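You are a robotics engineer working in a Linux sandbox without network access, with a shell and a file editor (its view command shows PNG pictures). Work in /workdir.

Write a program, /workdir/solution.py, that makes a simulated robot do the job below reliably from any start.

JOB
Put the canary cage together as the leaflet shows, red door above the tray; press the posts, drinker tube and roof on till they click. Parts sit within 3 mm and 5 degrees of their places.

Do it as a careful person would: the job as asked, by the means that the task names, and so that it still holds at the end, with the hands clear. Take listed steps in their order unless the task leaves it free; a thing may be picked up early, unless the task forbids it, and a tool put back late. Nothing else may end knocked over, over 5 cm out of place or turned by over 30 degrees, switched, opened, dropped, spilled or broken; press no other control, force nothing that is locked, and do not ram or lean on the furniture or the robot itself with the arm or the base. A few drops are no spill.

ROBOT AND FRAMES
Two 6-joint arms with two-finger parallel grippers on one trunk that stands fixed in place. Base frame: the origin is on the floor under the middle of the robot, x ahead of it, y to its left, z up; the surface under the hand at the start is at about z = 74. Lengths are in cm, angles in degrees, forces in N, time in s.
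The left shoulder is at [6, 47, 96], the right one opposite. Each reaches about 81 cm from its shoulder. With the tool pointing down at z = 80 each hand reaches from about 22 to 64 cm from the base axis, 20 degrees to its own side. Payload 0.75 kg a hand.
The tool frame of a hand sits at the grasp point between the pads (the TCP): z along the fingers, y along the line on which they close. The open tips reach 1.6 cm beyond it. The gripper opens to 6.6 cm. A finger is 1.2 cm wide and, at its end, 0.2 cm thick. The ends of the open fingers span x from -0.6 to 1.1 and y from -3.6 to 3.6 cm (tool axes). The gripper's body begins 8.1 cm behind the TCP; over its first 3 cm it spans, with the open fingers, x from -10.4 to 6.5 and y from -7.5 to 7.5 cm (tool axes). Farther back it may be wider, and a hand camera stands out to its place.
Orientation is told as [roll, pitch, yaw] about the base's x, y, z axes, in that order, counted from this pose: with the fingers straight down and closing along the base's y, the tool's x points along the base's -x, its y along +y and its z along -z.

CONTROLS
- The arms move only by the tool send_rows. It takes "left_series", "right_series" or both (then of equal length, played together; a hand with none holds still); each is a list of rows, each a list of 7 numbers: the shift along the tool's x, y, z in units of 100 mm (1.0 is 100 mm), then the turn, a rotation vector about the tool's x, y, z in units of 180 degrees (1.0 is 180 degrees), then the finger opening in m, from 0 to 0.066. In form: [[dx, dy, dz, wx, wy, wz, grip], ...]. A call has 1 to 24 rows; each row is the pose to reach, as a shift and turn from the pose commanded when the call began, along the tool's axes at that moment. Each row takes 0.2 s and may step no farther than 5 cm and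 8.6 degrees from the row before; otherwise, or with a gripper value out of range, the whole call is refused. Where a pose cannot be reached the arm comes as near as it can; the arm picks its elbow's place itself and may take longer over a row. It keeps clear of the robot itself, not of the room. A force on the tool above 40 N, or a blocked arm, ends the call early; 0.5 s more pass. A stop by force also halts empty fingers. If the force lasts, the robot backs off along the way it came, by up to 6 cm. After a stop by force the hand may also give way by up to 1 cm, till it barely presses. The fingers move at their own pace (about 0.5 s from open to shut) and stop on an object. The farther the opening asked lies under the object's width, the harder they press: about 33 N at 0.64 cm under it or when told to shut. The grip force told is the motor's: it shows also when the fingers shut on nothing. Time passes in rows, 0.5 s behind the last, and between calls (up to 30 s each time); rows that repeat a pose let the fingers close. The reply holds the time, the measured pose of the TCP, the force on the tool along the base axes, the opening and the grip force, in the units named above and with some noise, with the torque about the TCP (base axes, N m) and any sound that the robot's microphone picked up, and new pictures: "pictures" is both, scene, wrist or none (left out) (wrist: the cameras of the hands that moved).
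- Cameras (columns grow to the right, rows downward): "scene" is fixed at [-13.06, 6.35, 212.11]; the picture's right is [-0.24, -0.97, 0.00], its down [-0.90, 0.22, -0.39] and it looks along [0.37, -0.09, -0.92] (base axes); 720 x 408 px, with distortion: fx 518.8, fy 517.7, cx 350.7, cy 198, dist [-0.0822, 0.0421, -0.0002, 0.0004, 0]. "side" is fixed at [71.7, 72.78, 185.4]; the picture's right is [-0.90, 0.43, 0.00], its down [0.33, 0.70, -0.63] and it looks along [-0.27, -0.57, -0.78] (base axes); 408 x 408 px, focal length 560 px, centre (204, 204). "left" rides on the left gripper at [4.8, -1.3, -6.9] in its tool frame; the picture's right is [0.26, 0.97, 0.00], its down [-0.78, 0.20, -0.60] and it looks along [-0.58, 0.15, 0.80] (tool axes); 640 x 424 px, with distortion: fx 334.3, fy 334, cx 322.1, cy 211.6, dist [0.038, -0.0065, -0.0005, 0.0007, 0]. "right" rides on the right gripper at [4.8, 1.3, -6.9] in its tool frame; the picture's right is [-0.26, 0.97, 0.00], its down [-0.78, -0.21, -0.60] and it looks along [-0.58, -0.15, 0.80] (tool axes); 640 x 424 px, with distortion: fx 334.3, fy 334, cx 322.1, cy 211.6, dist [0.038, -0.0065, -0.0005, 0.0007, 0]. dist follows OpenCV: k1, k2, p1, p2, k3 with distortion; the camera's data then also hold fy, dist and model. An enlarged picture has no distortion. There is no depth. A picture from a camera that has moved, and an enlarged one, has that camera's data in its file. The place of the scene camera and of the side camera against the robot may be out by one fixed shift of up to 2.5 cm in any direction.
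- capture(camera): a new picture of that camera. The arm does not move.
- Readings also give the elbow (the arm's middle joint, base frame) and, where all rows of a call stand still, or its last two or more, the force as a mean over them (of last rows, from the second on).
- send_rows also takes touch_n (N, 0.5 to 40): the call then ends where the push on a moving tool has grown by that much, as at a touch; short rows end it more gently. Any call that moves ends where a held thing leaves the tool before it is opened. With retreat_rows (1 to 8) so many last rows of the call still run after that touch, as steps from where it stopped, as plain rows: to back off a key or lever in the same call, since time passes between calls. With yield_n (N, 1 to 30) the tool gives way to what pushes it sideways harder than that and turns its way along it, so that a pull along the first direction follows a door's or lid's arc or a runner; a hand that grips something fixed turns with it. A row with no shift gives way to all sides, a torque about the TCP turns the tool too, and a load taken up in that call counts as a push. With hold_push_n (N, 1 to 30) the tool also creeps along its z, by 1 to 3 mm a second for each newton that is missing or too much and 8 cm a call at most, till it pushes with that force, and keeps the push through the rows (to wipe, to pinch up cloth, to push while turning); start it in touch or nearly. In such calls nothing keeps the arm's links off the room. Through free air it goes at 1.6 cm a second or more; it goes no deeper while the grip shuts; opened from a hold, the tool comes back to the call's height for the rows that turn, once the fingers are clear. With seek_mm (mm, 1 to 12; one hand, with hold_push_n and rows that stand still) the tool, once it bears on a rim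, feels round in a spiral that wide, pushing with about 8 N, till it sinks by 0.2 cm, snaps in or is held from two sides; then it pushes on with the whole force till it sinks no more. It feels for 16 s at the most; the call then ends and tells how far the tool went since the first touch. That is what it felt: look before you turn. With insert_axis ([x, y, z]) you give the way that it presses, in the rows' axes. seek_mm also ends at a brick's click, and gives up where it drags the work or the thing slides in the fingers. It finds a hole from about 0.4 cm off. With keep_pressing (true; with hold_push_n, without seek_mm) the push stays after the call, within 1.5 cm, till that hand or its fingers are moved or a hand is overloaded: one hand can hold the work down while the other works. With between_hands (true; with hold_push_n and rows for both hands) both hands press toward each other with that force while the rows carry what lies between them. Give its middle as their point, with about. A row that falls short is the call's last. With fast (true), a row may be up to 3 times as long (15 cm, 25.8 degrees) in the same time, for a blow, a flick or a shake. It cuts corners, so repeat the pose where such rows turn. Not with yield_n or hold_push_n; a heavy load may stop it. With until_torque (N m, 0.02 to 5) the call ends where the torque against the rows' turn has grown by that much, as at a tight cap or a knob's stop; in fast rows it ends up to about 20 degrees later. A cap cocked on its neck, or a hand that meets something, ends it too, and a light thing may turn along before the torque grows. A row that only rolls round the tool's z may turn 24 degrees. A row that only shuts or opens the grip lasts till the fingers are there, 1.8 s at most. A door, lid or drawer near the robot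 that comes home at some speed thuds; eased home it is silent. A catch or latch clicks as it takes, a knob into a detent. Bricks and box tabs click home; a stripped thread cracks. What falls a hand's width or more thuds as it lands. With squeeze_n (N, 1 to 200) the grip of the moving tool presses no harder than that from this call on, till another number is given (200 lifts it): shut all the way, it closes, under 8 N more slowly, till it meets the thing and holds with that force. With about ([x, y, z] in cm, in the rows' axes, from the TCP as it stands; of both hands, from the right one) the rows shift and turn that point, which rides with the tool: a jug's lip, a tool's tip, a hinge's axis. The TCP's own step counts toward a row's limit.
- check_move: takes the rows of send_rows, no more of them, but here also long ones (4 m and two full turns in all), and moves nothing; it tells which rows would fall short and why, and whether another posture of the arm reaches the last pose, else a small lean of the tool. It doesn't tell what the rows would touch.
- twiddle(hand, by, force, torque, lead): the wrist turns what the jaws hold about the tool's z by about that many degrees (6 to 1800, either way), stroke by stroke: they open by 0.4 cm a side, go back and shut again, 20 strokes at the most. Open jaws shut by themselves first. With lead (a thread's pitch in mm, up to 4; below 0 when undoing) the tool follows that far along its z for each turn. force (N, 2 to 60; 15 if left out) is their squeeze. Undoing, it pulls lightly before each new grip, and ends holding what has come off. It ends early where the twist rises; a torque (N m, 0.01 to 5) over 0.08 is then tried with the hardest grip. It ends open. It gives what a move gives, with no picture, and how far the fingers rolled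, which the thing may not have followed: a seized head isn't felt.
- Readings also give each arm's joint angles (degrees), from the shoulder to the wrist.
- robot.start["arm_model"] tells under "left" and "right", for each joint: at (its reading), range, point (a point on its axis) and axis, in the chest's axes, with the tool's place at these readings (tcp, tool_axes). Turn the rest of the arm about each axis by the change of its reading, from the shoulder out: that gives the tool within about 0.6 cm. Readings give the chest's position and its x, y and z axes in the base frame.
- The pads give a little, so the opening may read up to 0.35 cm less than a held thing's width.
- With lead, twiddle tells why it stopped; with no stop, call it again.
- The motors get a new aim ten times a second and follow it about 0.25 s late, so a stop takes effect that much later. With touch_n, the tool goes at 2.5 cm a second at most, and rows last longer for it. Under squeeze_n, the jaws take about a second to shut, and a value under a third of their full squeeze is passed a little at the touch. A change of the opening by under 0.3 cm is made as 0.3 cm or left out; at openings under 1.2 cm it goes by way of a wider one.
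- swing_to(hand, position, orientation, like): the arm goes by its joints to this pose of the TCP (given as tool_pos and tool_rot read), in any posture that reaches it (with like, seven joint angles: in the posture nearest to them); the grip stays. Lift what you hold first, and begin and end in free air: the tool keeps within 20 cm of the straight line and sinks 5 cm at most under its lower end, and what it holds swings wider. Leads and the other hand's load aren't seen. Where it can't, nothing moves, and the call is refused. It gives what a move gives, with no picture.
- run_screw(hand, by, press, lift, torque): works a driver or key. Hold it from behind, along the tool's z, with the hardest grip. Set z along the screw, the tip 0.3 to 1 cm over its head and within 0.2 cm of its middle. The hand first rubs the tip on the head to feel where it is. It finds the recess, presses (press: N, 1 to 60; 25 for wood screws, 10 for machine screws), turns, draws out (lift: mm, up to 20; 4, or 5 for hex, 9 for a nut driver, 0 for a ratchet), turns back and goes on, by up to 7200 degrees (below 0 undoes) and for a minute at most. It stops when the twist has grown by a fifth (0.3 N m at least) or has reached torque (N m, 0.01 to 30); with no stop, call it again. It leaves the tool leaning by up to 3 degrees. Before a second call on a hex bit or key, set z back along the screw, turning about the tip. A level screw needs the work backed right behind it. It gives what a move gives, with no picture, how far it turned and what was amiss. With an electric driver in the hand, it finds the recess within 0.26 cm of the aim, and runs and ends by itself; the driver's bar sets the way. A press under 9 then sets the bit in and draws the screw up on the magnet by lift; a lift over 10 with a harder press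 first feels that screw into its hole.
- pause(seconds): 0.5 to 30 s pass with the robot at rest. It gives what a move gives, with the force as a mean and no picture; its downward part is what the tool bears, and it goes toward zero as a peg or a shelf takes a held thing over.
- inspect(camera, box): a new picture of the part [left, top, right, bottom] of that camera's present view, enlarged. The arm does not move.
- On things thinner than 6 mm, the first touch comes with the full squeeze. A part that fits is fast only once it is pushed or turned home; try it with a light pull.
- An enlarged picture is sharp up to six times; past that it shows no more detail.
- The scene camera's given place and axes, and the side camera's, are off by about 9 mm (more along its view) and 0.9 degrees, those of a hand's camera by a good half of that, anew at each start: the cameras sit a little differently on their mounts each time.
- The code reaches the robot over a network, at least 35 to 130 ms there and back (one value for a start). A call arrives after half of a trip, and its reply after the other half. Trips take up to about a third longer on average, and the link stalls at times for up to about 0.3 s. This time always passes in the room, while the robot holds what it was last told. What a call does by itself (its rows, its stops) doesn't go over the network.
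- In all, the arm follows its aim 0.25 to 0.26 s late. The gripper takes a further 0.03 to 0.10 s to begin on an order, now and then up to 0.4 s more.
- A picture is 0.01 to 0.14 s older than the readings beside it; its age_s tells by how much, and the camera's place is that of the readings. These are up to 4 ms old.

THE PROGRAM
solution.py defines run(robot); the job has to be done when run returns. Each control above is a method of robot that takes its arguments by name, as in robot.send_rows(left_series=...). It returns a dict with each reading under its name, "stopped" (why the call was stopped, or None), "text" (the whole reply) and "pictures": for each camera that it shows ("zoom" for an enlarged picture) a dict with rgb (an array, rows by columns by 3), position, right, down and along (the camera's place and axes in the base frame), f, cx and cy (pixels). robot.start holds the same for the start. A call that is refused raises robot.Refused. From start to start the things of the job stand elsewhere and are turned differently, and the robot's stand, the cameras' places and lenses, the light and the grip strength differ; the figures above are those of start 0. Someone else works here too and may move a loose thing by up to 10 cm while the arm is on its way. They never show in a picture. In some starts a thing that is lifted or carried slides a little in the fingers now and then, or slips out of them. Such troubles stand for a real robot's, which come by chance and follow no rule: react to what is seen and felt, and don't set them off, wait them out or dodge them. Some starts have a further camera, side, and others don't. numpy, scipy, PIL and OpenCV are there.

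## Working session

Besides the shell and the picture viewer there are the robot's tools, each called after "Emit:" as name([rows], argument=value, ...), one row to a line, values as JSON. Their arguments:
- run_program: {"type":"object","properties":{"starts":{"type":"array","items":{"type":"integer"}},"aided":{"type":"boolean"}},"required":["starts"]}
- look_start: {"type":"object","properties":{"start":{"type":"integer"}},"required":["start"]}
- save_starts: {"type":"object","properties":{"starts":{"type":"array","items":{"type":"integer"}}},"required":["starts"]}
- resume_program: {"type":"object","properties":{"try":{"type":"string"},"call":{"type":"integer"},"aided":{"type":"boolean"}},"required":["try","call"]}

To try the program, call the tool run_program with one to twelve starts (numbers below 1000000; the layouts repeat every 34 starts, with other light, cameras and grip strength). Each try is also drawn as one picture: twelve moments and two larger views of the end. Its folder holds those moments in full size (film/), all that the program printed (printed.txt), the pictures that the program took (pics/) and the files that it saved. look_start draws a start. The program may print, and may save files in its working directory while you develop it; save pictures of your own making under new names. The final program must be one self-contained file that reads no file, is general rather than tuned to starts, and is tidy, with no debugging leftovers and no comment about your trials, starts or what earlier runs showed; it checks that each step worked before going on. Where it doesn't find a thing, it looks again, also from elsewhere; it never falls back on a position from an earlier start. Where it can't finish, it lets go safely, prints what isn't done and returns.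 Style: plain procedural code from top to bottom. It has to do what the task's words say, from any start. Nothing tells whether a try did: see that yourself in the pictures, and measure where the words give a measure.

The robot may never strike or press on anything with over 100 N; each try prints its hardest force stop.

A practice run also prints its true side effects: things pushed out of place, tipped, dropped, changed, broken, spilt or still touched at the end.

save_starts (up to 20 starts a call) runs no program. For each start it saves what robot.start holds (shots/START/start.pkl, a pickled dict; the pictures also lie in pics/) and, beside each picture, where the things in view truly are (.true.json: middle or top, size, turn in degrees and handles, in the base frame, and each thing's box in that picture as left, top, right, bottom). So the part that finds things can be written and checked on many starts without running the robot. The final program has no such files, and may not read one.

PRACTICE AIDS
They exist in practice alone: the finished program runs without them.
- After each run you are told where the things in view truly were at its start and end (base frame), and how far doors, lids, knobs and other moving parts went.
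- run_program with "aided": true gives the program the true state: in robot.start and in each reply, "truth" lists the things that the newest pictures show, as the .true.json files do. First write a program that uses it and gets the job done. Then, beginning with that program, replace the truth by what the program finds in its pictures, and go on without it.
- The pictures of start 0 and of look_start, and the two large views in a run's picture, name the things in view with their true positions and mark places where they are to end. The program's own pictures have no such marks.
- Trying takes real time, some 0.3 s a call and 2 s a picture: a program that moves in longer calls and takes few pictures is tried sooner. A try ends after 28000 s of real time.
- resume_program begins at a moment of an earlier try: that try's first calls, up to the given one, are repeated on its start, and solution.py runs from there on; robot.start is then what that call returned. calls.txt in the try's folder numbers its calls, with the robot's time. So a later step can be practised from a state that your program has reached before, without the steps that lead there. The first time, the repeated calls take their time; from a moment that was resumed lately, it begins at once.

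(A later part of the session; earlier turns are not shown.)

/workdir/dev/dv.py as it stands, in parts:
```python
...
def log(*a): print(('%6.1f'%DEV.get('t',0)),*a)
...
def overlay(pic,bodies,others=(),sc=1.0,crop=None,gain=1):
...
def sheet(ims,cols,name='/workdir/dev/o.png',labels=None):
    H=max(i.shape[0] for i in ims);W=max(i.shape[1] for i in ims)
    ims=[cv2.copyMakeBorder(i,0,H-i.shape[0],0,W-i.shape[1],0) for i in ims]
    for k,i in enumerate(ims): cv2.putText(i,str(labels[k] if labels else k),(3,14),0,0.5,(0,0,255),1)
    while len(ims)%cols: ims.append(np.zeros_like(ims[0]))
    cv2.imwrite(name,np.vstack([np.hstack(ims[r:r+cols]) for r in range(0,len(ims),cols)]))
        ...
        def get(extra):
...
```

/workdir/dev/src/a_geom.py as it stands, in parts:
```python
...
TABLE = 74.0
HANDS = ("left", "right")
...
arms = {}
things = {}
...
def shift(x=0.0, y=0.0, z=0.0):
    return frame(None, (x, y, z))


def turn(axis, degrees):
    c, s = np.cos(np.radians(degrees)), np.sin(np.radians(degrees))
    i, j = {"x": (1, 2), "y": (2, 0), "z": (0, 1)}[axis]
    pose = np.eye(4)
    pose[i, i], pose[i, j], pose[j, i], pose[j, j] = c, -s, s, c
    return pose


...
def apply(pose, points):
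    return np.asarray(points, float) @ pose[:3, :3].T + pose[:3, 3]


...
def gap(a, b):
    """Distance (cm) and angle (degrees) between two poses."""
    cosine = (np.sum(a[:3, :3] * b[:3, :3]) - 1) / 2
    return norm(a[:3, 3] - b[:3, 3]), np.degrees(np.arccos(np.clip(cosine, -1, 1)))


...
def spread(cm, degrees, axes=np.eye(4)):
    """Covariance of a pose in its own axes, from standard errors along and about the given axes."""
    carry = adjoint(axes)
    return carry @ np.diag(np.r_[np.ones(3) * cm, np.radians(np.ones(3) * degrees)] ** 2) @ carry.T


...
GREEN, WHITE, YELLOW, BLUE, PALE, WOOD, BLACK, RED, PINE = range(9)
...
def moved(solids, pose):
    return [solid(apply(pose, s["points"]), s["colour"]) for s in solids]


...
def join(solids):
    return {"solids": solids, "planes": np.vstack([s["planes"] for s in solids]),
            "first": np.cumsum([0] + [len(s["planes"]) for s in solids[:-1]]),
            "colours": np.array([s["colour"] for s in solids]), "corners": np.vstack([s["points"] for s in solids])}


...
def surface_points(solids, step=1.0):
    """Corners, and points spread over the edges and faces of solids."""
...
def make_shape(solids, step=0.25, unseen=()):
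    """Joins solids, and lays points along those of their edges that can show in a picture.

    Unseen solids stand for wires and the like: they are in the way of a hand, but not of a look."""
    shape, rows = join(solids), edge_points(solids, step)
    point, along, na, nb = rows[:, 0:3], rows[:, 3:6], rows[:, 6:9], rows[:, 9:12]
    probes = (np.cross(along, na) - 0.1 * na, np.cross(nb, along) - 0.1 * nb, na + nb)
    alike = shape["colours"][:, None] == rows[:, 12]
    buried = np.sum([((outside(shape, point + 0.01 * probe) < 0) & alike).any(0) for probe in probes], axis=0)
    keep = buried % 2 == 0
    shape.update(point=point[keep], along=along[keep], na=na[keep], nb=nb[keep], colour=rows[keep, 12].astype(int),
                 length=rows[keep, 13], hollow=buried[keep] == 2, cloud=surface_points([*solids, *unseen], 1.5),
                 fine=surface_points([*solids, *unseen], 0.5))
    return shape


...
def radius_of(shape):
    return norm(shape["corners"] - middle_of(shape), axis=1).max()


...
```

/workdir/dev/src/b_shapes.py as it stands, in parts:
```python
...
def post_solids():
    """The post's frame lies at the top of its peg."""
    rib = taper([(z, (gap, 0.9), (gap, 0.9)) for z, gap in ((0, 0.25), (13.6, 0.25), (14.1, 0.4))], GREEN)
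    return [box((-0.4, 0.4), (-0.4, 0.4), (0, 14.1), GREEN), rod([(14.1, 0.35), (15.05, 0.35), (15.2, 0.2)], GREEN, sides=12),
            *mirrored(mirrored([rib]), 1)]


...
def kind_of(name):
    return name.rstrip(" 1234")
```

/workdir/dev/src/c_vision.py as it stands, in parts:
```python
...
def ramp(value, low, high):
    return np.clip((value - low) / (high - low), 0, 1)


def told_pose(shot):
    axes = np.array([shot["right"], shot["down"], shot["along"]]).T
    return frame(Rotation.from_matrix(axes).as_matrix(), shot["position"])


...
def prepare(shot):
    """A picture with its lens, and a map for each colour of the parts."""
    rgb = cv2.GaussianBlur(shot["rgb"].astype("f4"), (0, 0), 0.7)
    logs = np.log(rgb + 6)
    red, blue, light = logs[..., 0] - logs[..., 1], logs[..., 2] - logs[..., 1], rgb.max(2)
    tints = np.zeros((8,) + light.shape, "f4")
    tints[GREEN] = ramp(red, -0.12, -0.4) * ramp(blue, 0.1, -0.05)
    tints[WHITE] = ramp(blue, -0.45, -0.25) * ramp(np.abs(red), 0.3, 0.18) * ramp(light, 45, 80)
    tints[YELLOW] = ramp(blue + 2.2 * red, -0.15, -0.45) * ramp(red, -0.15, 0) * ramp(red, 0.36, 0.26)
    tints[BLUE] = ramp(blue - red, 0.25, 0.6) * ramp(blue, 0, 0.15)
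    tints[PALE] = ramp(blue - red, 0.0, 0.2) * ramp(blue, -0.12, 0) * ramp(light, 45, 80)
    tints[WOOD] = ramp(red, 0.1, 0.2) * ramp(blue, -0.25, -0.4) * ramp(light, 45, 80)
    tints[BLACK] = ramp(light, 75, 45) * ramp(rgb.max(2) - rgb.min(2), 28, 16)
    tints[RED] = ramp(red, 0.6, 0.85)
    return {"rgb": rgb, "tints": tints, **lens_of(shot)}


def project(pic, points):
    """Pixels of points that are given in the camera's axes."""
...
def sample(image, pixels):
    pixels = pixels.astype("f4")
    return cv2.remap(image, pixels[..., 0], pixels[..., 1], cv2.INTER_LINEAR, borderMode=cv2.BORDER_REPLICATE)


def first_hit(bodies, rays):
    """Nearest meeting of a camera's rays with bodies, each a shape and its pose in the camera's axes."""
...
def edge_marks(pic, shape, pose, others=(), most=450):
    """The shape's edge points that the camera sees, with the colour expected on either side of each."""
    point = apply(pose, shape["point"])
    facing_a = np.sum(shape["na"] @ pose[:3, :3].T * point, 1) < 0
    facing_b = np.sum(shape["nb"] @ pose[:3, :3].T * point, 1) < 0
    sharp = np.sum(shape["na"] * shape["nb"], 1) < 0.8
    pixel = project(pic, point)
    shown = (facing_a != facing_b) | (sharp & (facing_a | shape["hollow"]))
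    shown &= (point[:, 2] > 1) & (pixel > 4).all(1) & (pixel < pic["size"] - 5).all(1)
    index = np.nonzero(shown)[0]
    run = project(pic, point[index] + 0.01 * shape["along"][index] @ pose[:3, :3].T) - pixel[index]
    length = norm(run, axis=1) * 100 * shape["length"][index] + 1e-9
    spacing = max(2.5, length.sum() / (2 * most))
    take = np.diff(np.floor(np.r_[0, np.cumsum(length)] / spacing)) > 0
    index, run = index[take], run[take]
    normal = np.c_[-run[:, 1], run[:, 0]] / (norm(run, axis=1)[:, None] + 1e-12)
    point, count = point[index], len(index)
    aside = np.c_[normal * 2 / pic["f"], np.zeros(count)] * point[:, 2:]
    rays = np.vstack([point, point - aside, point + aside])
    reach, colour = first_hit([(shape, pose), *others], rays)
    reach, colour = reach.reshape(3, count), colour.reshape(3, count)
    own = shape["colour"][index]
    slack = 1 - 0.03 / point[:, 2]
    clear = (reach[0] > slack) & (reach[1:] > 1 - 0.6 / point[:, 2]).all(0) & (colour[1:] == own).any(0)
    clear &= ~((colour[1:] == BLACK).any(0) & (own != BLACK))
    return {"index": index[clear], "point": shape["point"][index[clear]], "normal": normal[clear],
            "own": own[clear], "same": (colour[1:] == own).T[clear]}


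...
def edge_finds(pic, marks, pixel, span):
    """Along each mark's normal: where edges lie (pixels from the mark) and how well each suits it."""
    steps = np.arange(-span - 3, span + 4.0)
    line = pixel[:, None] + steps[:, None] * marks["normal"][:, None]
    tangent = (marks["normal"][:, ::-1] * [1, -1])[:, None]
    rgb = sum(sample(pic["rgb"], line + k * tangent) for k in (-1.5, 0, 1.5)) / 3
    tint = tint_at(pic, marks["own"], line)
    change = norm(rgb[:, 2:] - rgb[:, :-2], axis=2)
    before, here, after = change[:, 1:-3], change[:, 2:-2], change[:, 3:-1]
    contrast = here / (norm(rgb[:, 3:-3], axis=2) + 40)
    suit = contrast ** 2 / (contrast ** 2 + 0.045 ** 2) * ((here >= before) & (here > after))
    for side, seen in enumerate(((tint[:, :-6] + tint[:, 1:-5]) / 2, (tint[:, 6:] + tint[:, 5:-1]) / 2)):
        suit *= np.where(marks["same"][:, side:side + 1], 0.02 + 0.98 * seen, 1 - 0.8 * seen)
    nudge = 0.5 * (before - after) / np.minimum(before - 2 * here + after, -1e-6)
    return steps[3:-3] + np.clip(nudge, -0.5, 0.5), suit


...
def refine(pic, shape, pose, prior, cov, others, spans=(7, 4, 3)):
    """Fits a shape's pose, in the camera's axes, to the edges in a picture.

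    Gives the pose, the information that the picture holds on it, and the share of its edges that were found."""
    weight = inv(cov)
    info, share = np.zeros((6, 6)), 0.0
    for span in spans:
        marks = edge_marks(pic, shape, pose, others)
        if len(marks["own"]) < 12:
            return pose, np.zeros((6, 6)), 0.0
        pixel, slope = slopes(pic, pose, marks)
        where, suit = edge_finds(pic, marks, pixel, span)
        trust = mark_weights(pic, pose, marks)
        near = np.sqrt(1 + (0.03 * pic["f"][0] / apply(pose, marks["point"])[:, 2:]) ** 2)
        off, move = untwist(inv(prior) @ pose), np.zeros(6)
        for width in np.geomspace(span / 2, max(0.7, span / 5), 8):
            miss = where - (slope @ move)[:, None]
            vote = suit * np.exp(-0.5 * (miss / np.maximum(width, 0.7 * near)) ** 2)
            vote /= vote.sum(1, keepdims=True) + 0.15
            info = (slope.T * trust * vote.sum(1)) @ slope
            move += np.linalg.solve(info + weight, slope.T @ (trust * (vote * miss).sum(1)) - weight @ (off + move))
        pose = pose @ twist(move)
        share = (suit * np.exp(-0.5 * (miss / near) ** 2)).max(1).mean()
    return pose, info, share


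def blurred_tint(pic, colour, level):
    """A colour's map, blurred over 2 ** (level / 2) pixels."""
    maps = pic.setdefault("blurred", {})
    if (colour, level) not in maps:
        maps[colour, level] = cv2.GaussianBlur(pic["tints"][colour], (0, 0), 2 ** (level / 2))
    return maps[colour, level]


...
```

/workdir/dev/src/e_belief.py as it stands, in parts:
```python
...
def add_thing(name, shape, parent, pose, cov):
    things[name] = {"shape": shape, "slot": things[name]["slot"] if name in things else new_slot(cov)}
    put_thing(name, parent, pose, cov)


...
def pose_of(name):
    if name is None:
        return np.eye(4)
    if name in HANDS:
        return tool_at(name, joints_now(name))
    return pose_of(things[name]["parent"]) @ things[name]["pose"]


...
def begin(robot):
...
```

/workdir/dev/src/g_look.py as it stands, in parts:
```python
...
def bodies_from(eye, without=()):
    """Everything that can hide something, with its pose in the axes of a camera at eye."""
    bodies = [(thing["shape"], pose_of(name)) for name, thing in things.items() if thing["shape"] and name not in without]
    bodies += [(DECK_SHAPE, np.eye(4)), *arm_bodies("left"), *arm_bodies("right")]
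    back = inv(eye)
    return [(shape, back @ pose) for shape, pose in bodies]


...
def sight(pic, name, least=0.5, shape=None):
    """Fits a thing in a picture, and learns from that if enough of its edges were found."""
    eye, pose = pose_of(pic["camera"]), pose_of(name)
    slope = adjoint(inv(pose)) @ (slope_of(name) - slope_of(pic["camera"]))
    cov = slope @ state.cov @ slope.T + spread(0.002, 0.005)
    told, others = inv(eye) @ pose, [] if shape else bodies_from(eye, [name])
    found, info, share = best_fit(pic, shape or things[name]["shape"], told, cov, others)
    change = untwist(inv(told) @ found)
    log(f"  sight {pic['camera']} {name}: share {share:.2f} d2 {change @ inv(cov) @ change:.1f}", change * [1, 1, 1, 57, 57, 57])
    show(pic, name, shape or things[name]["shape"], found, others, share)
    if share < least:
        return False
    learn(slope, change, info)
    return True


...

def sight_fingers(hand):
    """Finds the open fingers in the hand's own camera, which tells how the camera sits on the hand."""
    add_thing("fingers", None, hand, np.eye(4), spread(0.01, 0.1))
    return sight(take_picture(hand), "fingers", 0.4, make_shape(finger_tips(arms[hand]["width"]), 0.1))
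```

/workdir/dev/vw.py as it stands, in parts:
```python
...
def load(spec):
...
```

View /workdir/dev/o.png

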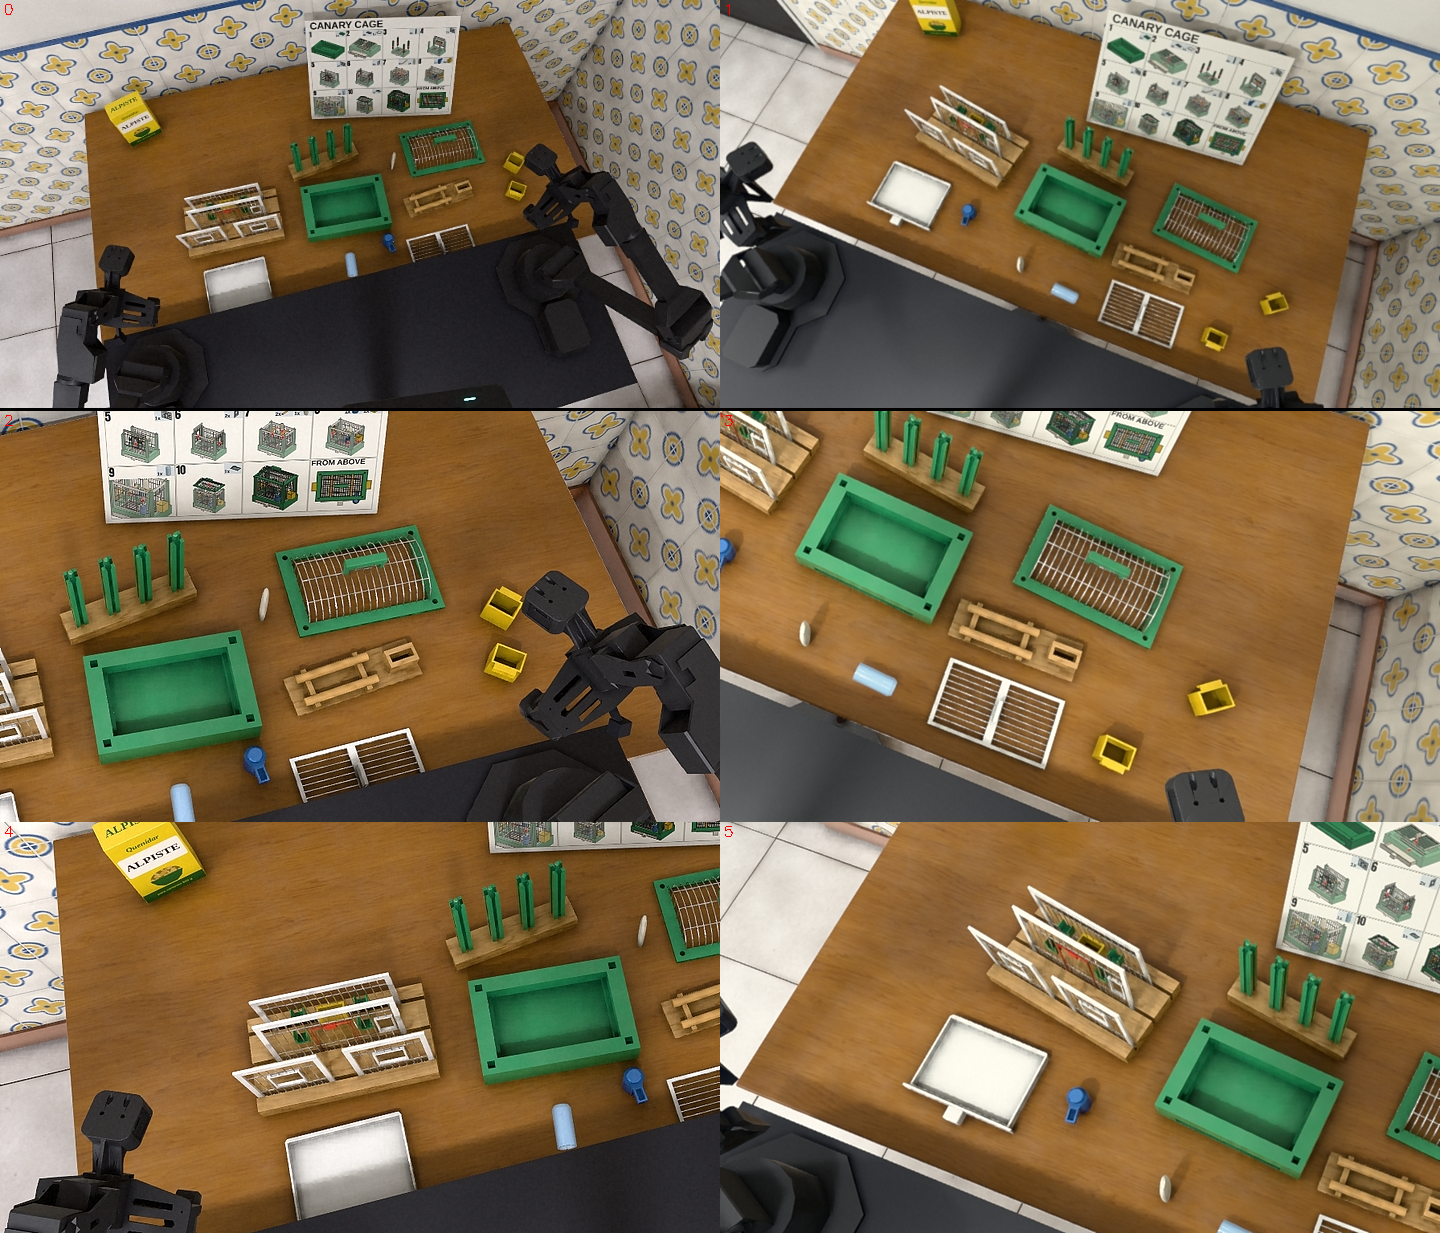

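```bash
cd /workdir/dev; python - <<'E'
import re
p='src/c_vision.py';s=open(p).read()
s=s.replace('tints = np.zeros((8,) + light.shape, "f4")','tints = np.zeros((9,) + light.shape, "f4")')
s=s.replace('''    tints[RED] = ramp(red, 0.6, 0.85)
''','''    tints[RED] = ramp(red, 0.6, 0.85)
    sums = [cv2.GaussianBlur(part[::4, ::4], (0, 0), 8) for part in (tints[WOOD] * logs[..., 1], tints[WOOD])]
    usual = cv2.resize(sums[0] / (sums[1] + 1e-6), light.shape[::-1])
    tints[PINE] = tints[WOOD] * ramp(logs[..., 1] - usual, 0.03, 0.18)
''')
s=s.replace('''1 - 0.8 * seen)''','''1 - 0.8 * seen * (marks["own"] != WOOD)[:, None])''')
s=s.replace('''cv2.GaussianBlur(pic["tints"][colour], (0, 0), 2 ** (level / 2))''','''cv2.GaussianBlur(pic["tints"][PINE if colour == WOOD else colour], (0, 0), 2 ** (level / 2))''')
s=s.replace('''"own": own[clear], "same": (colour[1:] == own).T[clear]}''','''"own": own[clear], "same": (colour[1:] == own).T[clear], "spacing": spacing}''')
s=s.replace('''    Gives the pose, the information that the picture holds on it, and the share of its edges that were found."""
    weight = inv(cov)
    info, share = np.zeros((6, 6)), 0.0
''','''    Gives the pose, the information that the picture holds on it, the share of its edges that were found, and their
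    length in the picture."""
    weight = inv(cov)
''')
s=s.replace('return pose, np.zeros((6, 6)), 0.0','return pose, np.zeros((6, 6)), 0.0, 0.0')
s=s.replace('''        share = (suit * np.exp(-0.5 * (miss / near) ** 2)).max(1).mean()
    return pose, info, share''','''    return pose, info, (suit * np.exp(-0.5 * (miss / near) ** 2)).max(1).mean(), marks["spacing"] * len(suit)''')
open(p,'w').write(s)
p='src/a_geom.py';s=open(p).read()
s=s.replace('''fine=surface_points([*solids, *unseen], 0.5))''','''fine=surface_points([*solids, *unseen], 0.5), whole=join([*solids, *unseen]))''')
open(p,'w').write(s)
p='src/g_look.py';s=open(p).read()
s=s.replace('found, info, share = best_fit','found, info, share, _ = best_fit')
s=s[:s.index('\n\ndef sight_fingers')]
open(p,'w').write(s)
E
cat > src/h_survey.py <<'E'


# ---------------------------------------------------------------- finding things on the table

CELL = 0.4
PLAN = np.stack(np.meshgrid(np.arange(0, 104, CELL), np.arange(-88, 80, CELL), TABLE, indexing="ij"), -1)[:, :, 0]
MAIN = {"base": GREEN, "roof": GREEN, "post rack": GREEN, "panel rack": WHITE, "tray": WHITE, "grille": WHITE,
        "feeder": YELLOW, "foot": BLUE, "tube": PALE, "perch rack": PINE, "cuttlebone": WHITE, "post": GREEN,
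        "clip panel": WHITE, "door panel": WHITE, "end panel": WHITE, "perch": PINE}


def lying(kind, *turns):
    """Poses in which a part rests on the table over the origin, one for each turn."""
    corners = SHAPES[kind]["corners"]
    spots = [apply(pose, corners) for pose in turns]
    return [shift(*-(s.min(0) + s.max(0))[:2] / 2, -s[:, 2].min()) @ pose for s, pose in zip(spots, turns)]


def rests_of(kind):
    upright, sides = turn("x", 0), [turn("x", 90), turn("x", -90), turn("y", 90), turn("y", -90), turn("x", 180)]
    return lying(kind, *{"tube": [sides[0], upright, sides[4]], "cuttlebone": [upright, sides[0]], "post": sides[:1],
                         "clip panel": sides[:1], "door panel": sides[:1], "end panel": sides[:1]}.get(kind, [upright]))


@lru_cache(maxsize=None)
def look_of(kind):
    """The shape by which a thing is first found: a rack with its parts in it."""
    if kind not in RACKED:
        return SHAPES[kind]
    parts = [moved(post_solids() if kind == "post rack" else SHAPES[kind_of(name)]["solids"], pose)
             for name, pose in RACKED[kind].items()]
    return make_shape(SHAPES[kind]["solids"] + sum(parts, []), 0.5)


def table_view(pic, colour, without):
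    """A picture laid on the table's plane: how well each cell suits a thing of this colour, and how well its surround."""
    eye = pose_of(pic["camera"])
    rays = apply(inv(eye), PLAN)
    pixels = project(pic, rays)
    bodies = [(shape.get("whole", shape), pose) for shape, pose in bodies_from(eye, without)]
    met = first_hit(bodies, rays[::2, ::2].reshape(-1, 3))[1].reshape(rays[::2, ::2].shape[:2])
    hidden = np.kron((met >= 0) & ((met != WOOD) | (colour == PINE)), np.ones((2, 2), "u1"))
    shown = (cv2.dilate(hidden, np.ones((3, 3))) == 0) & (rays[..., 2] > 1) & (pixels > 0).all(2) & (pixels < pic["size"] - 1).all(2)
    blur = max(0.3, 0.4 * CELL * pic["f"][0] / np.median(rays[..., 2][shown])) if shown.any() else 1
    own, wood = (sample(cv2.GaussianBlur(pic["tints"][c], (0, 0), blur), pixels) for c in (colour, WOOD))
    return np.where(shown, 2 * own - 1, 0).astype("f4"), np.where(shown, 0.4 + 0.6 * wood - 2 * own, 0).astype("f4")


def outline(shape, pose, colour, spot, half):
    """The cells round a pose that the shape's solids of one colour cover as seen from spot, and those next to them."""
    masks = np.zeros((2, 2 * half + 1, 2 * half + 1), "u1")
    for part in shape["whole"]["solids"]:
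        points = apply(pose, part["points"])
        flat = spot[:2] + (points[:, :2] - spot[:2]) * (spot[2] - TABLE) / np.maximum(spot[2] - points[:, 2:], 2)
        hull = cv2.convexHull(np.round(((flat - pose[:2, 3]) / CELL + half)[:, ::-1] * 8).astype("i4"))
        own = part["colour"] == (WOOD if colour == PINE else colour) and any(part is s for s in shape["solids"])
        cv2.fillConvexPoly(masks[int(own)], hull, 255, cv2.LINE_AA, 3)
    rest, inside = masks.astype("f4") / 255
    inside = inside ** 3
    return inside, (cv2.dilate(inside, np.ones((9, 9))) - cv2.dilate(inside, np.ones((3, 3)))) * (1 - 0.7 * rest)


def search(pic, name, near=None, within=0.0, count=6):
    """Poses on the table at which a thing might show in a picture, each with a score; the best first."""
    kind, spot = kind_of(name), pose_of(pic["camera"])[:3, 3]
    shape, colour = look_of(kind), MAIN[kind]
    inner, outer = table_view(pic, colour, [name, *RACKED.get(kind, ())])
    zone = (PLAN[..., 0] > 10) & (PLAN[..., 0] < 72) if near is None else norm(PLAN[..., :2] - near[:2], axis=2) < within
    side = 40 if spot[2] > TABLE + 80 else 20
    found = []
    for i, j in itertools.product(range(0, PLAN.shape[0], side), range(0, PLAN.shape[1], side)):
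        cells = np.argwhere(zone[i:i + side, j:j + side]) + (i, j)
        for rest in rests_of(kind) if len(cells) else ():
            (top, left), (bottom, right) = cells.min(0), cells.max(0) + 1
            middle, corners = PLAN[(top + bottom) // 2 - 1, (left + right) // 2 - 1], apply(rest, shape["corners"])
            grow = (spot[2] - TABLE) / max(spot[2] - TABLE - corners[:, 2].max(), 8)
            half = int((norm(corners[:, :2], axis=1).max() * grow + norm(middle[:2] - spot[:2]) * (grow - 1)) / CELL) + 6
            maps = [np.pad(m, half)[top:bottom + 2 * half, left:right + 2 * half] for m in (inner, outer)]
            for yaw in range(0, 360, 10 if radius_of(shape) > 5 else 20):
                pose = turn("z", yaw) @ rest
                kernels = outline({**shape}, shift(*middle) @ pose, colour, spot, half) if 0 else \
                    outline(shape, shift(*middle) @ pose, colour, spot, half)
                if (maps[0] > 0).sum() < 0.25 * kernels[0].sum():
                    break
                inside, around = (cv2.matchTemplate(m, k / (k.sum() + 1e-6), cv2.TM_CCORR) for m, k in zip(maps, kernels))
                score = np.where(zone[top:bottom, left:right], np.minimum(inside, 0.5 * (inside + around)), -1)
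                a, b = np.unravel_index(score.argmax(), score.shape)
                found.append((score[a, b], shift(*PLAN[top + a, left + b] - [*pose[:2, 3], 0]) @ pose))
    best = []
    for score, pose in sorted(found, key=lambda option: -option[0]):
        if len(best) < count and all(gap(pose, other)[0] > 5 or gap(pose, other)[1] > 35 for _, other in best):
            best.append((score, pose))
    return best
E
python - <<'E'
p='/workdir/dev/src/h_survey.py';s=open(p).read()
s=s.replace('''outline({**shape}, shift(*middle) @ pose, colour, spot, half) if 0 else \\
                    ''','')
open(p,'w').write(s)
E
cat > ts.py <<'E'
from dv import *
class R: pass
def setup(s):
    f=f'/workdir/runs/014_start{s}/survey.pkl'
    if os.path.exists(f):
        D=pickle.load(open(f,'rb'));r=R();r.start=D['start'];begin(r)
        for h in HANDS: arms[h]['read']=D['scene']['reads'][h]
        shots={k:D[k]['shot'] for k in('scene','half0','half1')};tr=r.start['truth']
    else:
        r=R();r.start=pickle.load(open(f'/workdir/shots/{s}/start.pkl','rb'));begin(r);shots={'scene':r.start['pictures']['scene']}
        tr=json.load(open(f'/workdir/shots/{s}/pics/000_scene.true.json'))
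    return {k:{**prepare(v),'camera':'scene camera'} for k,v in shots.items()},tr
if __name__=='__main__':
  ims=[]
  for s in map(int,sys.argv[1:]):
    P,tr=setup(s);pic=P['scene'];t0=time.time();out=[]
    for name in ['base','roof','post rack','panel rack','tray','grille','feeder 1','feeder 2','foot','tube','perch rack','cuttlebone']:
        c=search(pic,name)
        out.append(f"{name[:6]} {c[0][0]:.2f}/"+'%.2f'%max([-1]+[a for a,p in c if gap(p,c[0][1])[0]>5]) if c else name+' none')
        if c: add_thing(name,look_of(kind_of(name)),None,c[0][1],spread(.5,5))
    print(s,'%.1fs'%(time.time()-t0),' '.join(out))
    eye=pose_of('scene camera')
    ims.append(overlay(pic,[(t['shape'],inv(eye)@pose_of(n)) for n,t in things.items() if t['shape']]))
  sheet(ims,2)
E
python ts.py 0 1 2 3 4 5
```

```text
0 35.9s base 0.86/-1.00 roof 0.51/0.02 post r 0.43/0.03 panel  0.48/0.31 tray 0.70/-1.00 grille 0.28/0.21 feeder 0.62/-1.00 feeder 0.31/-1.00 foot 0.43/-1.00 tube 0.69/-1.00 perch  0.32/0.32 cuttle 0.57/-1.00
1 43.4s base 0.82/-1.00 roof 0.49/-0.00 post r 0.43/0.04 panel  0.29/0.28 tray 0.44/0.27 grille 0.59/0.37 feeder 0.51/-1.00 feeder 0.05/0.04 foot 0.22/0.00 tube 0.54/-1.00 perch  0.26/0.26 cuttle 0.74/0.73
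2 35.1s base 0.81/-1.00 roof 0.51/0.00 post r 0.42/0.07 panel  0.28/0.27 tray 0.32/0.29 grille 0.35/0.27 feeder 0.38/-1.00 feeder 0.03/-1.00 foot 0.28/-1.00 tube 0.62/-1.00 perch  0.20/0.20 cuttle 0.78/-1.00
3 28.3s base 0.88/-1.00 roof 0.35/0.00 post r 0.29/0.01 panel  0.31/0.24 tray 0.42/0.39 grille 0.24/0.22 feeder 0.24/-1.00 feeder 0.02/0.02 foot 0.19/-1.00 tube 0.00/-1.00 perch  0.17/0.17 cuttle 0.74/0.68
4 26.4s base 0.91/-1.00 roof 0.30/0.01 post r 0.21/0.02 panel  0.31/0.24 tray 0.44/0.33 grille 0.39/0.33 feeder 0.01/0.01 feeder 0.01/0.01 foot 0.05/0.00 tube 0.01/-1.00 perch  0.27/0.26 cuttle 0.72/0.71
5 30.1s base 0.86/-1.00 roof 0.45/0.02 post r 0.39/0.03 panel  0.52/0.30 tray 0.93/-1.00 grille 0.76/0.24 feeder 0.67/-1.00 feeder 0.47/-1.00 foot 0.20/-1.00 tube 0.58/-1.00 perch  0.46/0.46 cuttle 0.71/0.68
```

View /workdir/dev/o.png

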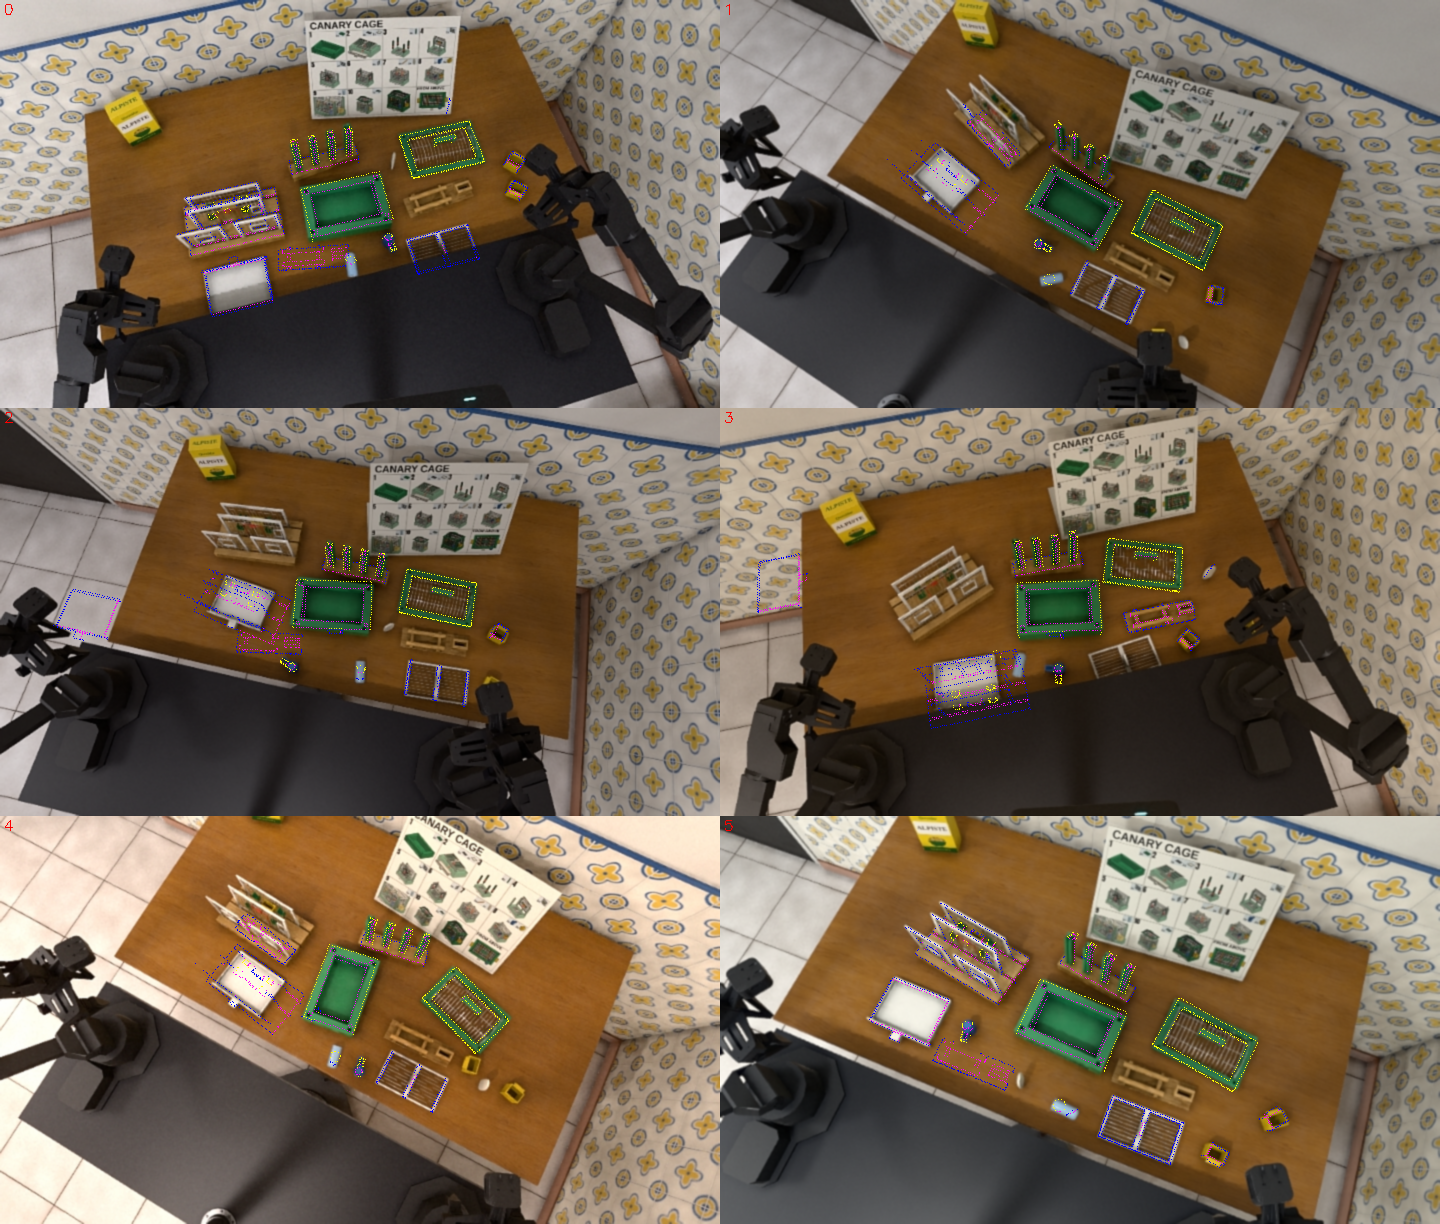

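```bash
cd /workdir/dev; cat > t.py <<'E'
from dv import *
rows=[]
for s in range(34):
    st=pickle.load(open(f'/workdir/shots/{s}/start.pkl','rb'));o=[]
    for cam in('scene','left','right'):
        sh=st['pictures'][cam];pic=prepare(sh);eye=told_pose(sh)
        g=PLAN[50:160:2,100:340:2].reshape(-1,3);px=project(pic,apply(inv(eye),g));ok=(px>0).all(1)&(px<pic['size']-1).all(1)
        c=sample(pic['rgb'],px[ok][None])[0];l=np.log(c+6);r,b=l[:,0]-l[:,1],l[:,2]-l[:,1]
        m=(r>.15)&(b<-.25)&(c.max(1)>40)
        o+=[np.median(r[m]),np.median(b[m]),np.median(c[m,1])/100]
        if cam=='scene':
            tr=json.load(open(f'/workdir/shots/{s}/pics/000_scene.true.json'));tr=tr if isinstance(tr,list) else tr['things']
            t=[t for t in tr if t['name']=='dirt tray']
            p=project(pic,apply(inv(eye),np.array(t[0]['centre'])+[3,0,0])).astype(int) if t else [5,5]
            l=np.log(pic['rgb'][p[1]-3:p[1]+4,p[0]-3:p[0]+4].mean((0,1))+6);o+=[l[0]-l[1],l[2]-l[1],np.exp(l[1])/100]
    rows.append(o)
rows=np.array(rows);print(rows[:12]);ok=rows[:,5]>1.2
print(rows.mean(0),rows.std(0))
for a,b in((0,3),(1,4)):
    k=np.polyfit(rows[ok,a],rows[ok,b],1);print(k,np.std(rows[ok,b]),np.std(rows[ok,b]-np.polyval(k,rows[ok,a])))
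E
python t.py
```

```text
[[ 0.4  -0.84  0.69  0.02 -0.02  2.09  0.4  -0.72  0.83  0.41 -0.81  0.66]
 [ 0.39 -0.85  0.62  0.03  0.01  0.38  0.34 -0.71  0.95  0.33 -0.64  0.88]
 [ 0.42 -0.84  0.59  0.05 -0.05  1.1   0.36 -0.7   0.81  0.33 -0.75  0.66]
 [ 0.43 -0.96  0.65  0.07 -0.1   1.75  0.41 -0.87  0.77  0.37 -0.83  0.77]
 [ 0.45 -0.85  0.86  0.09 -0.12  0.85  0.37 -0.69  0.93  0.39 -0.67  0.85]
 [ 0.37 -0.74  0.81  0.01 -0.05  2.41  0.33 -0.57  0.85  0.31 -0.54  0.91]
 [ 0.34 -0.69  0.79 -0.02  0.01  2.22  0.34 -0.71  0.95  0.35 -0.54  1.04]
 [ 0.39 -0.72  0.68  0.04  0.05  0.55  0.4  -0.61  0.98  0.36 -0.56  0.94]
 [ 0.41 -0.94  0.73  0.05 -0.09  2.01  0.41 -0.78  0.85  0.42 -0.82  0.88]
 [ 0.4  -0.77  0.8   0.15  0.03  0.11  0.4  -0.69  0.96  0.38 -0.62  0.98]
 [ 0.42 -0.8   0.59  0.04 -0.02  1.75  0.38 -0.66  0.84  0.42 -0.71  0.73]
 [ 0.4  -1.03  0.55  0.02 -0.07  1.79  0.43 -0.83  0.92  0.41 -0.88  0.69]]
[ 0.4  -0.83  0.68  0.05 -0.02  1.35  0.38 -0.72  0.88  0.37 -0.69  0.85] [0.03 0.08 0.08 0.06 0.05 0.82 0.03 0.08 0.11 0.03 0.1  0.12]
[ 0.84 -0.31] 0.019708123 0.00764718329228305
[0.24 0.17] 0.03350722 0.024230280922025893
```

```bash
cd /workdir/dev; cat > t.py <<'E'
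from ts import *
ims=[]
for s in(3,4,2):
    P,tr=setup(s);pic=P['half0'];t=pic['tints']
    a=np.dstack([t[BLUE]+t[WHITE]*.7+t[PALE]*.3,t[YELLOW]+t[WHITE]*.7,t[YELLOW]+t[WHITE]*.7*(1-t[PALE])]).clip(0,1)*255
    ims+=[pic['rgb'][:,:,::-1].astype('u1')[60:,:560],a.astype('u1')[60:,:560],np.dstack([t[PINE]*255]*3).astype('u1')[60:,:560]]
sheet(ims,3)
E
python t.py
```

```text
(no output)
```

View /workdir/dev/o.png

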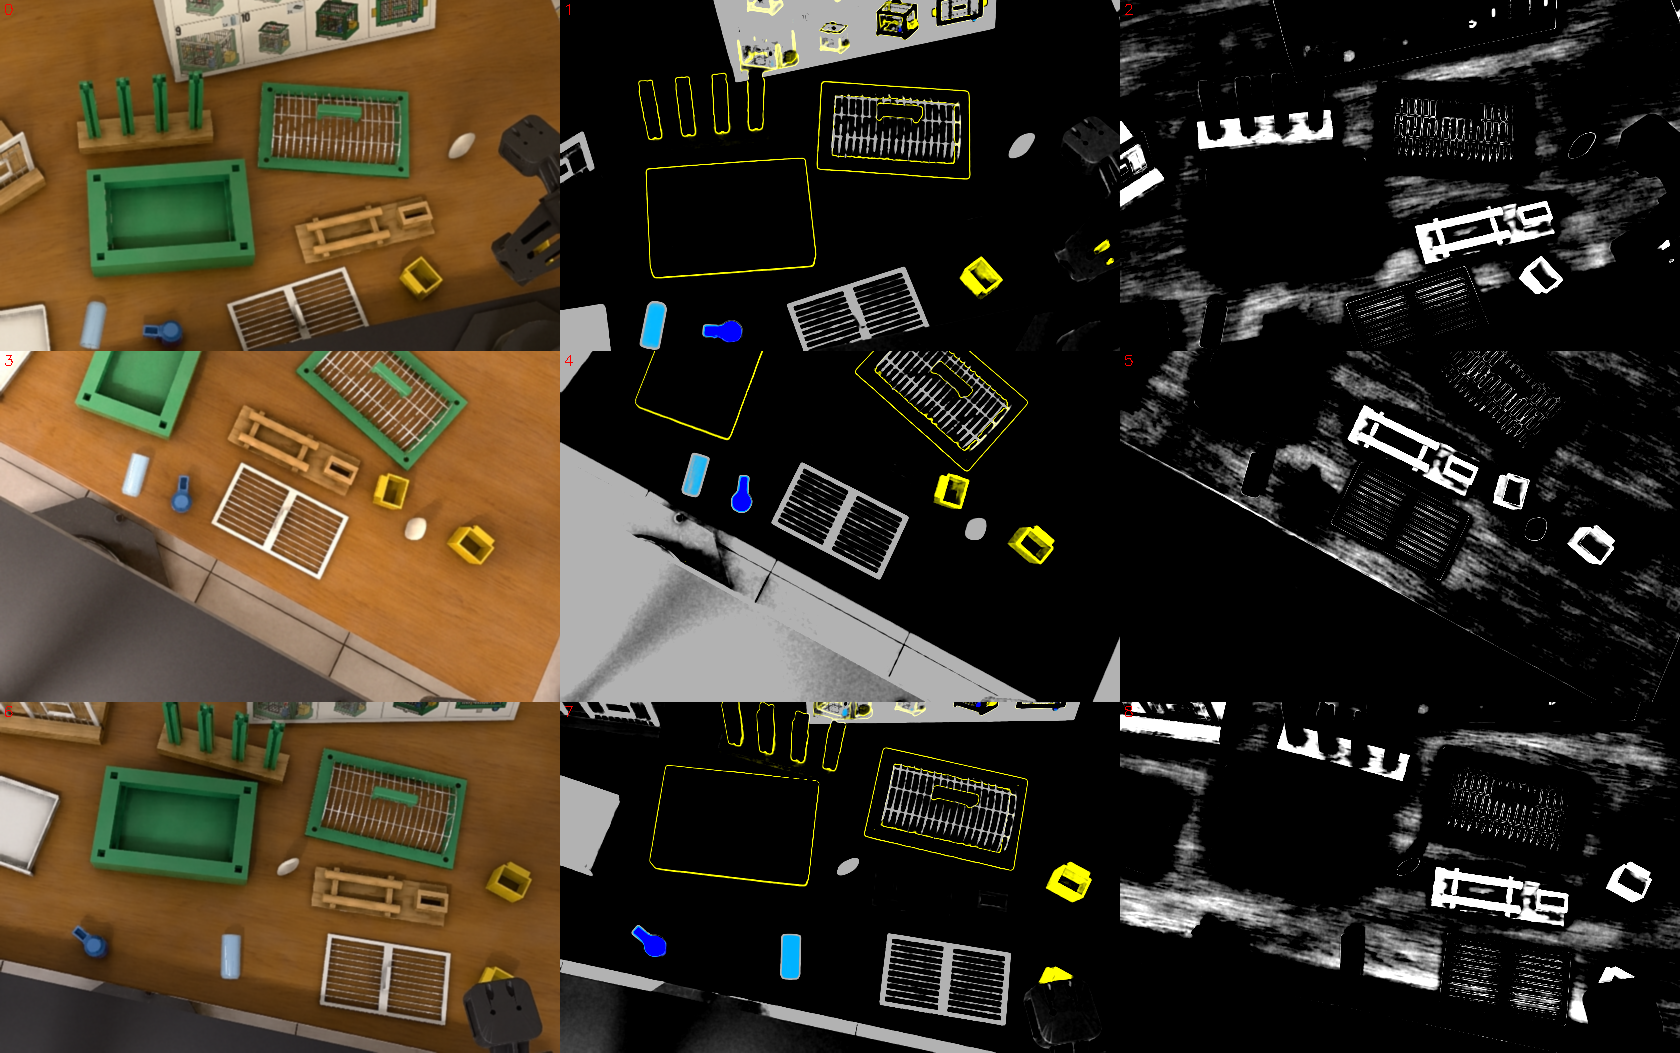

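```bash
cd /workdir/dev; python - <<'E'
p='src/c_vision.py';s=open(p).read()
s=s.replace("ramp(logs[..., 1] - usual, 0.03, 0.18)","ramp(logs[..., 1] - usual, 0.08, 0.25)")
open(p,'w').write(s)
p='src/h_survey.py';s=open(p).read()
s=s[:s.index('def table_view')]+'''def table_view(pics, colour, without):
    """One camera's pictures laid on the table's plane: how well each cell suits a thing of a colour, and its surround."""
    eye = pose_of(pics[0]["camera"])
    rays = apply(inv(eye), PLAN)
    bodies = [(shape.get("whole", shape), pose) for shape, pose in bodies_from(eye, without)]
    met = first_hit(bodies, rays[::2, ::2].reshape(-1, 3))[1].reshape(rays[::2, ::2].shape[:2])
    hidden = cv2.dilate(np.kron((met >= 0) & ((met != WOOD) | (colour == PINE)), np.ones((2, 2), "u1")), np.ones((3, 3)))
    inner, outer = np.zeros((2,) + hidden.shape, "f4")
    for pic in pics:
        pixels = project(pic, rays)
        shown = (hidden == 0) & (rays[..., 2] > 1) & (pixels > 0).all(2) & (pixels < pic["size"] - 1).all(2)
        if shown.any():
            blur = 0.3 * CELL * pic["f"][0] / np.median(rays[..., 2][shown])
            own, wood = (sample(cv2.GaussianBlur(pic["tints"][c], (0, 0), blur), pixels)[shown] for c in (colour, WOOD))
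            inner[shown], outer[shown] = 2 * own - 1, 0.8 * wood + 0.2 - 1.6 * own
    return inner, outer


def outline(shape, pose, colour, spot, half):
    """The cells round a pose that the shape's solids of one colour cover as seen from spot, and those next to them."""
    masks = np.zeros((2, 2 * half + 1, 2 * half + 1), "u1")
    points = apply(pose, shape["corners"])
    flat = spot[:2] + (points[:, :2] - spot[:2]) * (spot[2] - TABLE) / np.maximum(spot[2] - points[:, 2:], 2)
    cells = np.round(((flat - pose[:2, 3]) / CELL + half)[:, ::-1] * 8).astype("i4")
    for part, corners in zip(shape["solids"], np.split(cells, np.cumsum([len(s["points"]) for s in shape["solids"]]))):
        own = part["colour"] == (WOOD if colour == PINE else colour)
        cv2.fillConvexPoly(masks[int(own)], cv2.convexHull(corners), 255, cv2.LINE_AA, 3)
    rest, inside = masks.astype("f4") / 255
    inside = inside ** 3
    return inside, (cv2.dilate(inside, np.ones((9, 9))) - cv2.dilate(inside, np.ones((3, 3)))) * (1 - 0.7 * rest)


def search(pics, name, near=None, within=0.0, count=6):
    """Poses on the table at which a thing might show in one camera's pictures, each with a score; the best first."""
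    kind, spot = kind_of(name), pose_of(pics[0]["camera"])[:3, 3]
    shape, colour = look_of(kind), MAIN[kind]
    views = table_view(pics, colour, [name, *RACKED.get(kind, ())])
    size = int(2 * radius_of(shape) / CELL) | 1
    zone = (PLAN[..., 0] > 10) & (PLAN[..., 0] < 72) if near is None else norm(PLAN[..., :2] - near[:2], axis=2) < within
    zone &= cv2.blur((views[0] > 0).astype("f4"), (size, size)) > 0.03
    zone &= cv2.blur((views[1] > 0.6).astype("f4"), (size + 12, size + 12)) > 0.15
    side, found = 40 if spot[2] > TABLE + 80 else 20, []
    for i, j, rest in itertools.product(range(0, PLAN.shape[0], side), range(0, PLAN.shape[1], side), rests_of(kind)):
        cells = np.argwhere(zone[i:i + side, j:j + side]) + (i, j)
        if not len(cells):
            continue
        (top, left), (bottom, right) = cells.min(0), cells.max(0) + 1
        middle, corners = PLAN[(top + bottom - 1) // 2, (left + right - 1) // 2], apply(rest, shape["corners"])
        grow = (spot[2] - TABLE) / max(spot[2] - TABLE - corners[:, 2].max(), 8)
        half = int((norm(corners[:, :2], axis=1).max() * grow + norm(middle[:2] - spot[:2]) * (grow - 1)) / CELL) + 6
        maps = [np.pad(view, half)[top:bottom + 2 * half, left:right + 2 * half] for view in views]
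        for yaw in range(0, 180 if kind in TWO_WAY else 360, 10 if size > 25 else 20):
            pose = turn("z", yaw) @ rest
            kernels = outline(shape, shift(*middle) @ pose, colour, spot, half)
            inside, around = (cv2.matchTemplate(m, k / (k.sum() + 1e-6), cv2.TM_CCORR) for m, k in zip(maps, kernels))
            score = np.where(zone[top:bottom, left:right], np.minimum(inside, around) * 0.6 + (inside + around) * 0.2, -1)
            a, b = np.unravel_index(score.argmax(), score.shape)
            found.append((score[a, b], shift(*PLAN[top + a, left + b]) @ pose))
            if inside.max() < -0.6:
                break
    best = []
    for score, pose in sorted(found, key=lambda option: -option[0]):
        if len(best) < count and all(gap(pose, other)[0] > 5 or gap(pose, other)[1] > 35 for _, other in best):
            best.append((score, pose))
    return best
'''
s=s.replace('''

def lying(''','''TWO_WAY = ("roof", "post rack", "grille", "cuttlebone", "post", "perch")


def lying(''',1)
s=s.replace('def rests_of','@lru_cache(maxsize=None)\ndef rests_of')
open(p,'w').write(s)
s=open('ts.py').read()
s=s.replace("c=search(pic,name)","c=search(list(P.values()),name)").replace("'panel rack','tray'","'tray','panel rack'")
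open('ts.py','w').write(s)
E
python ts.py 0 1 2 3 4 5 6 7
```

```text
0 20.2s base 0.90/-1.00 roof 0.63/-0.04 post r 0.61/0.12 tray 0.68/-1.00 panel  0.49/0.08 grille 0.28/0.12 feeder 0.63/-1.00 feeder 0.37/-1.00 foot 0.57/-1.00 tube 0.72/-1.00 perch  0.11/0.10 cuttle 0.58/0.44
1 20.0s base 0.79/0.37 roof 0.58/-0.04 post r 0.58/0.12 tray 0.90/-1.00 panel  0.33/0.24 grille 0.50/0.19 feeder 0.59/-1.00 feeder 0.07/0.07 foot 0.46/-1.00 tube 0.59/0.59 perch  0.15/0.14 cuttle 0.71/0.65
2 19.3s base 0.78/-1.00 roof 0.61/0.05 post r 0.54/0.17 tray 0.92/-1.00 panel  0.26/0.10 grille 0.36/0.17 feeder 0.55/-1.00 feeder 0.06/0.05 foot 0.46/-1.00 tube 0.68/-1.00 perch  0.14/0.13 cuttle 0.81/0.74
3 18.2s base 0.92/-1.00 roof 0.50/0.03 post r 0.49/0.14 tray 0.67/-1.00 panel  0.19/0.15 grille 0.25/0.13 feeder 0.35/-1.00 feeder 0.05/0.05 foot 0.41/-1.00 tube 0.46/-1.00 perch  0.12/0.12 cuttle 0.78/0.38
4 17.2s base 0.93/0.41 roof 0.46/-0.10 post r 0.49/0.12 tray 0.93/-1.00 panel  0.22/0.18 grille 0.44/0.16 feeder 0.25/-1.00 feeder 0.20/-1.00 foot 0.47/-1.00 tube 0.35/-1.00 perch  0.15/0.14 cuttle 0.79/0.74
5 19.1s base 0.88/-1.00 roof 0.51/-0.05 post r 0.52/0.14 tray 0.94/-1.00 panel  0.58/0.13 grille 0.61/0.19 feeder 0.74/-1.00 feeder 0.54/-1.00 foot 0.45/-1.00 tube 0.60/-1.00 perch  0.11/0.10 cuttle 0.81/0.73
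6 22.4s base 0.90/-1.00 roof 0.65/0.02 post r 0.61/0.18 tray 0.96/-1.00 panel  0.57/0.10 grille 0.55/0.15 feeder 0.76/-1.00 feeder -0.18/-1.00 foot 0.53/-1.00 tube 0.54/0.52 perch  0.12/0.12 cuttle 0.88/0.52
7 17.0s base 0.84/-1.00 roof 0.51/0.04 post r 0.52/0.14 tray 0.96/-1.00 panel  0.50/0.20 grille 0.63/0.18 feeder 0.79/0.79 feeder 0.78/-1.00 foot 0.51/-1.00 tube 0.60/0.59 perch  0.10/0.10 cuttle 0.89/0.68
```

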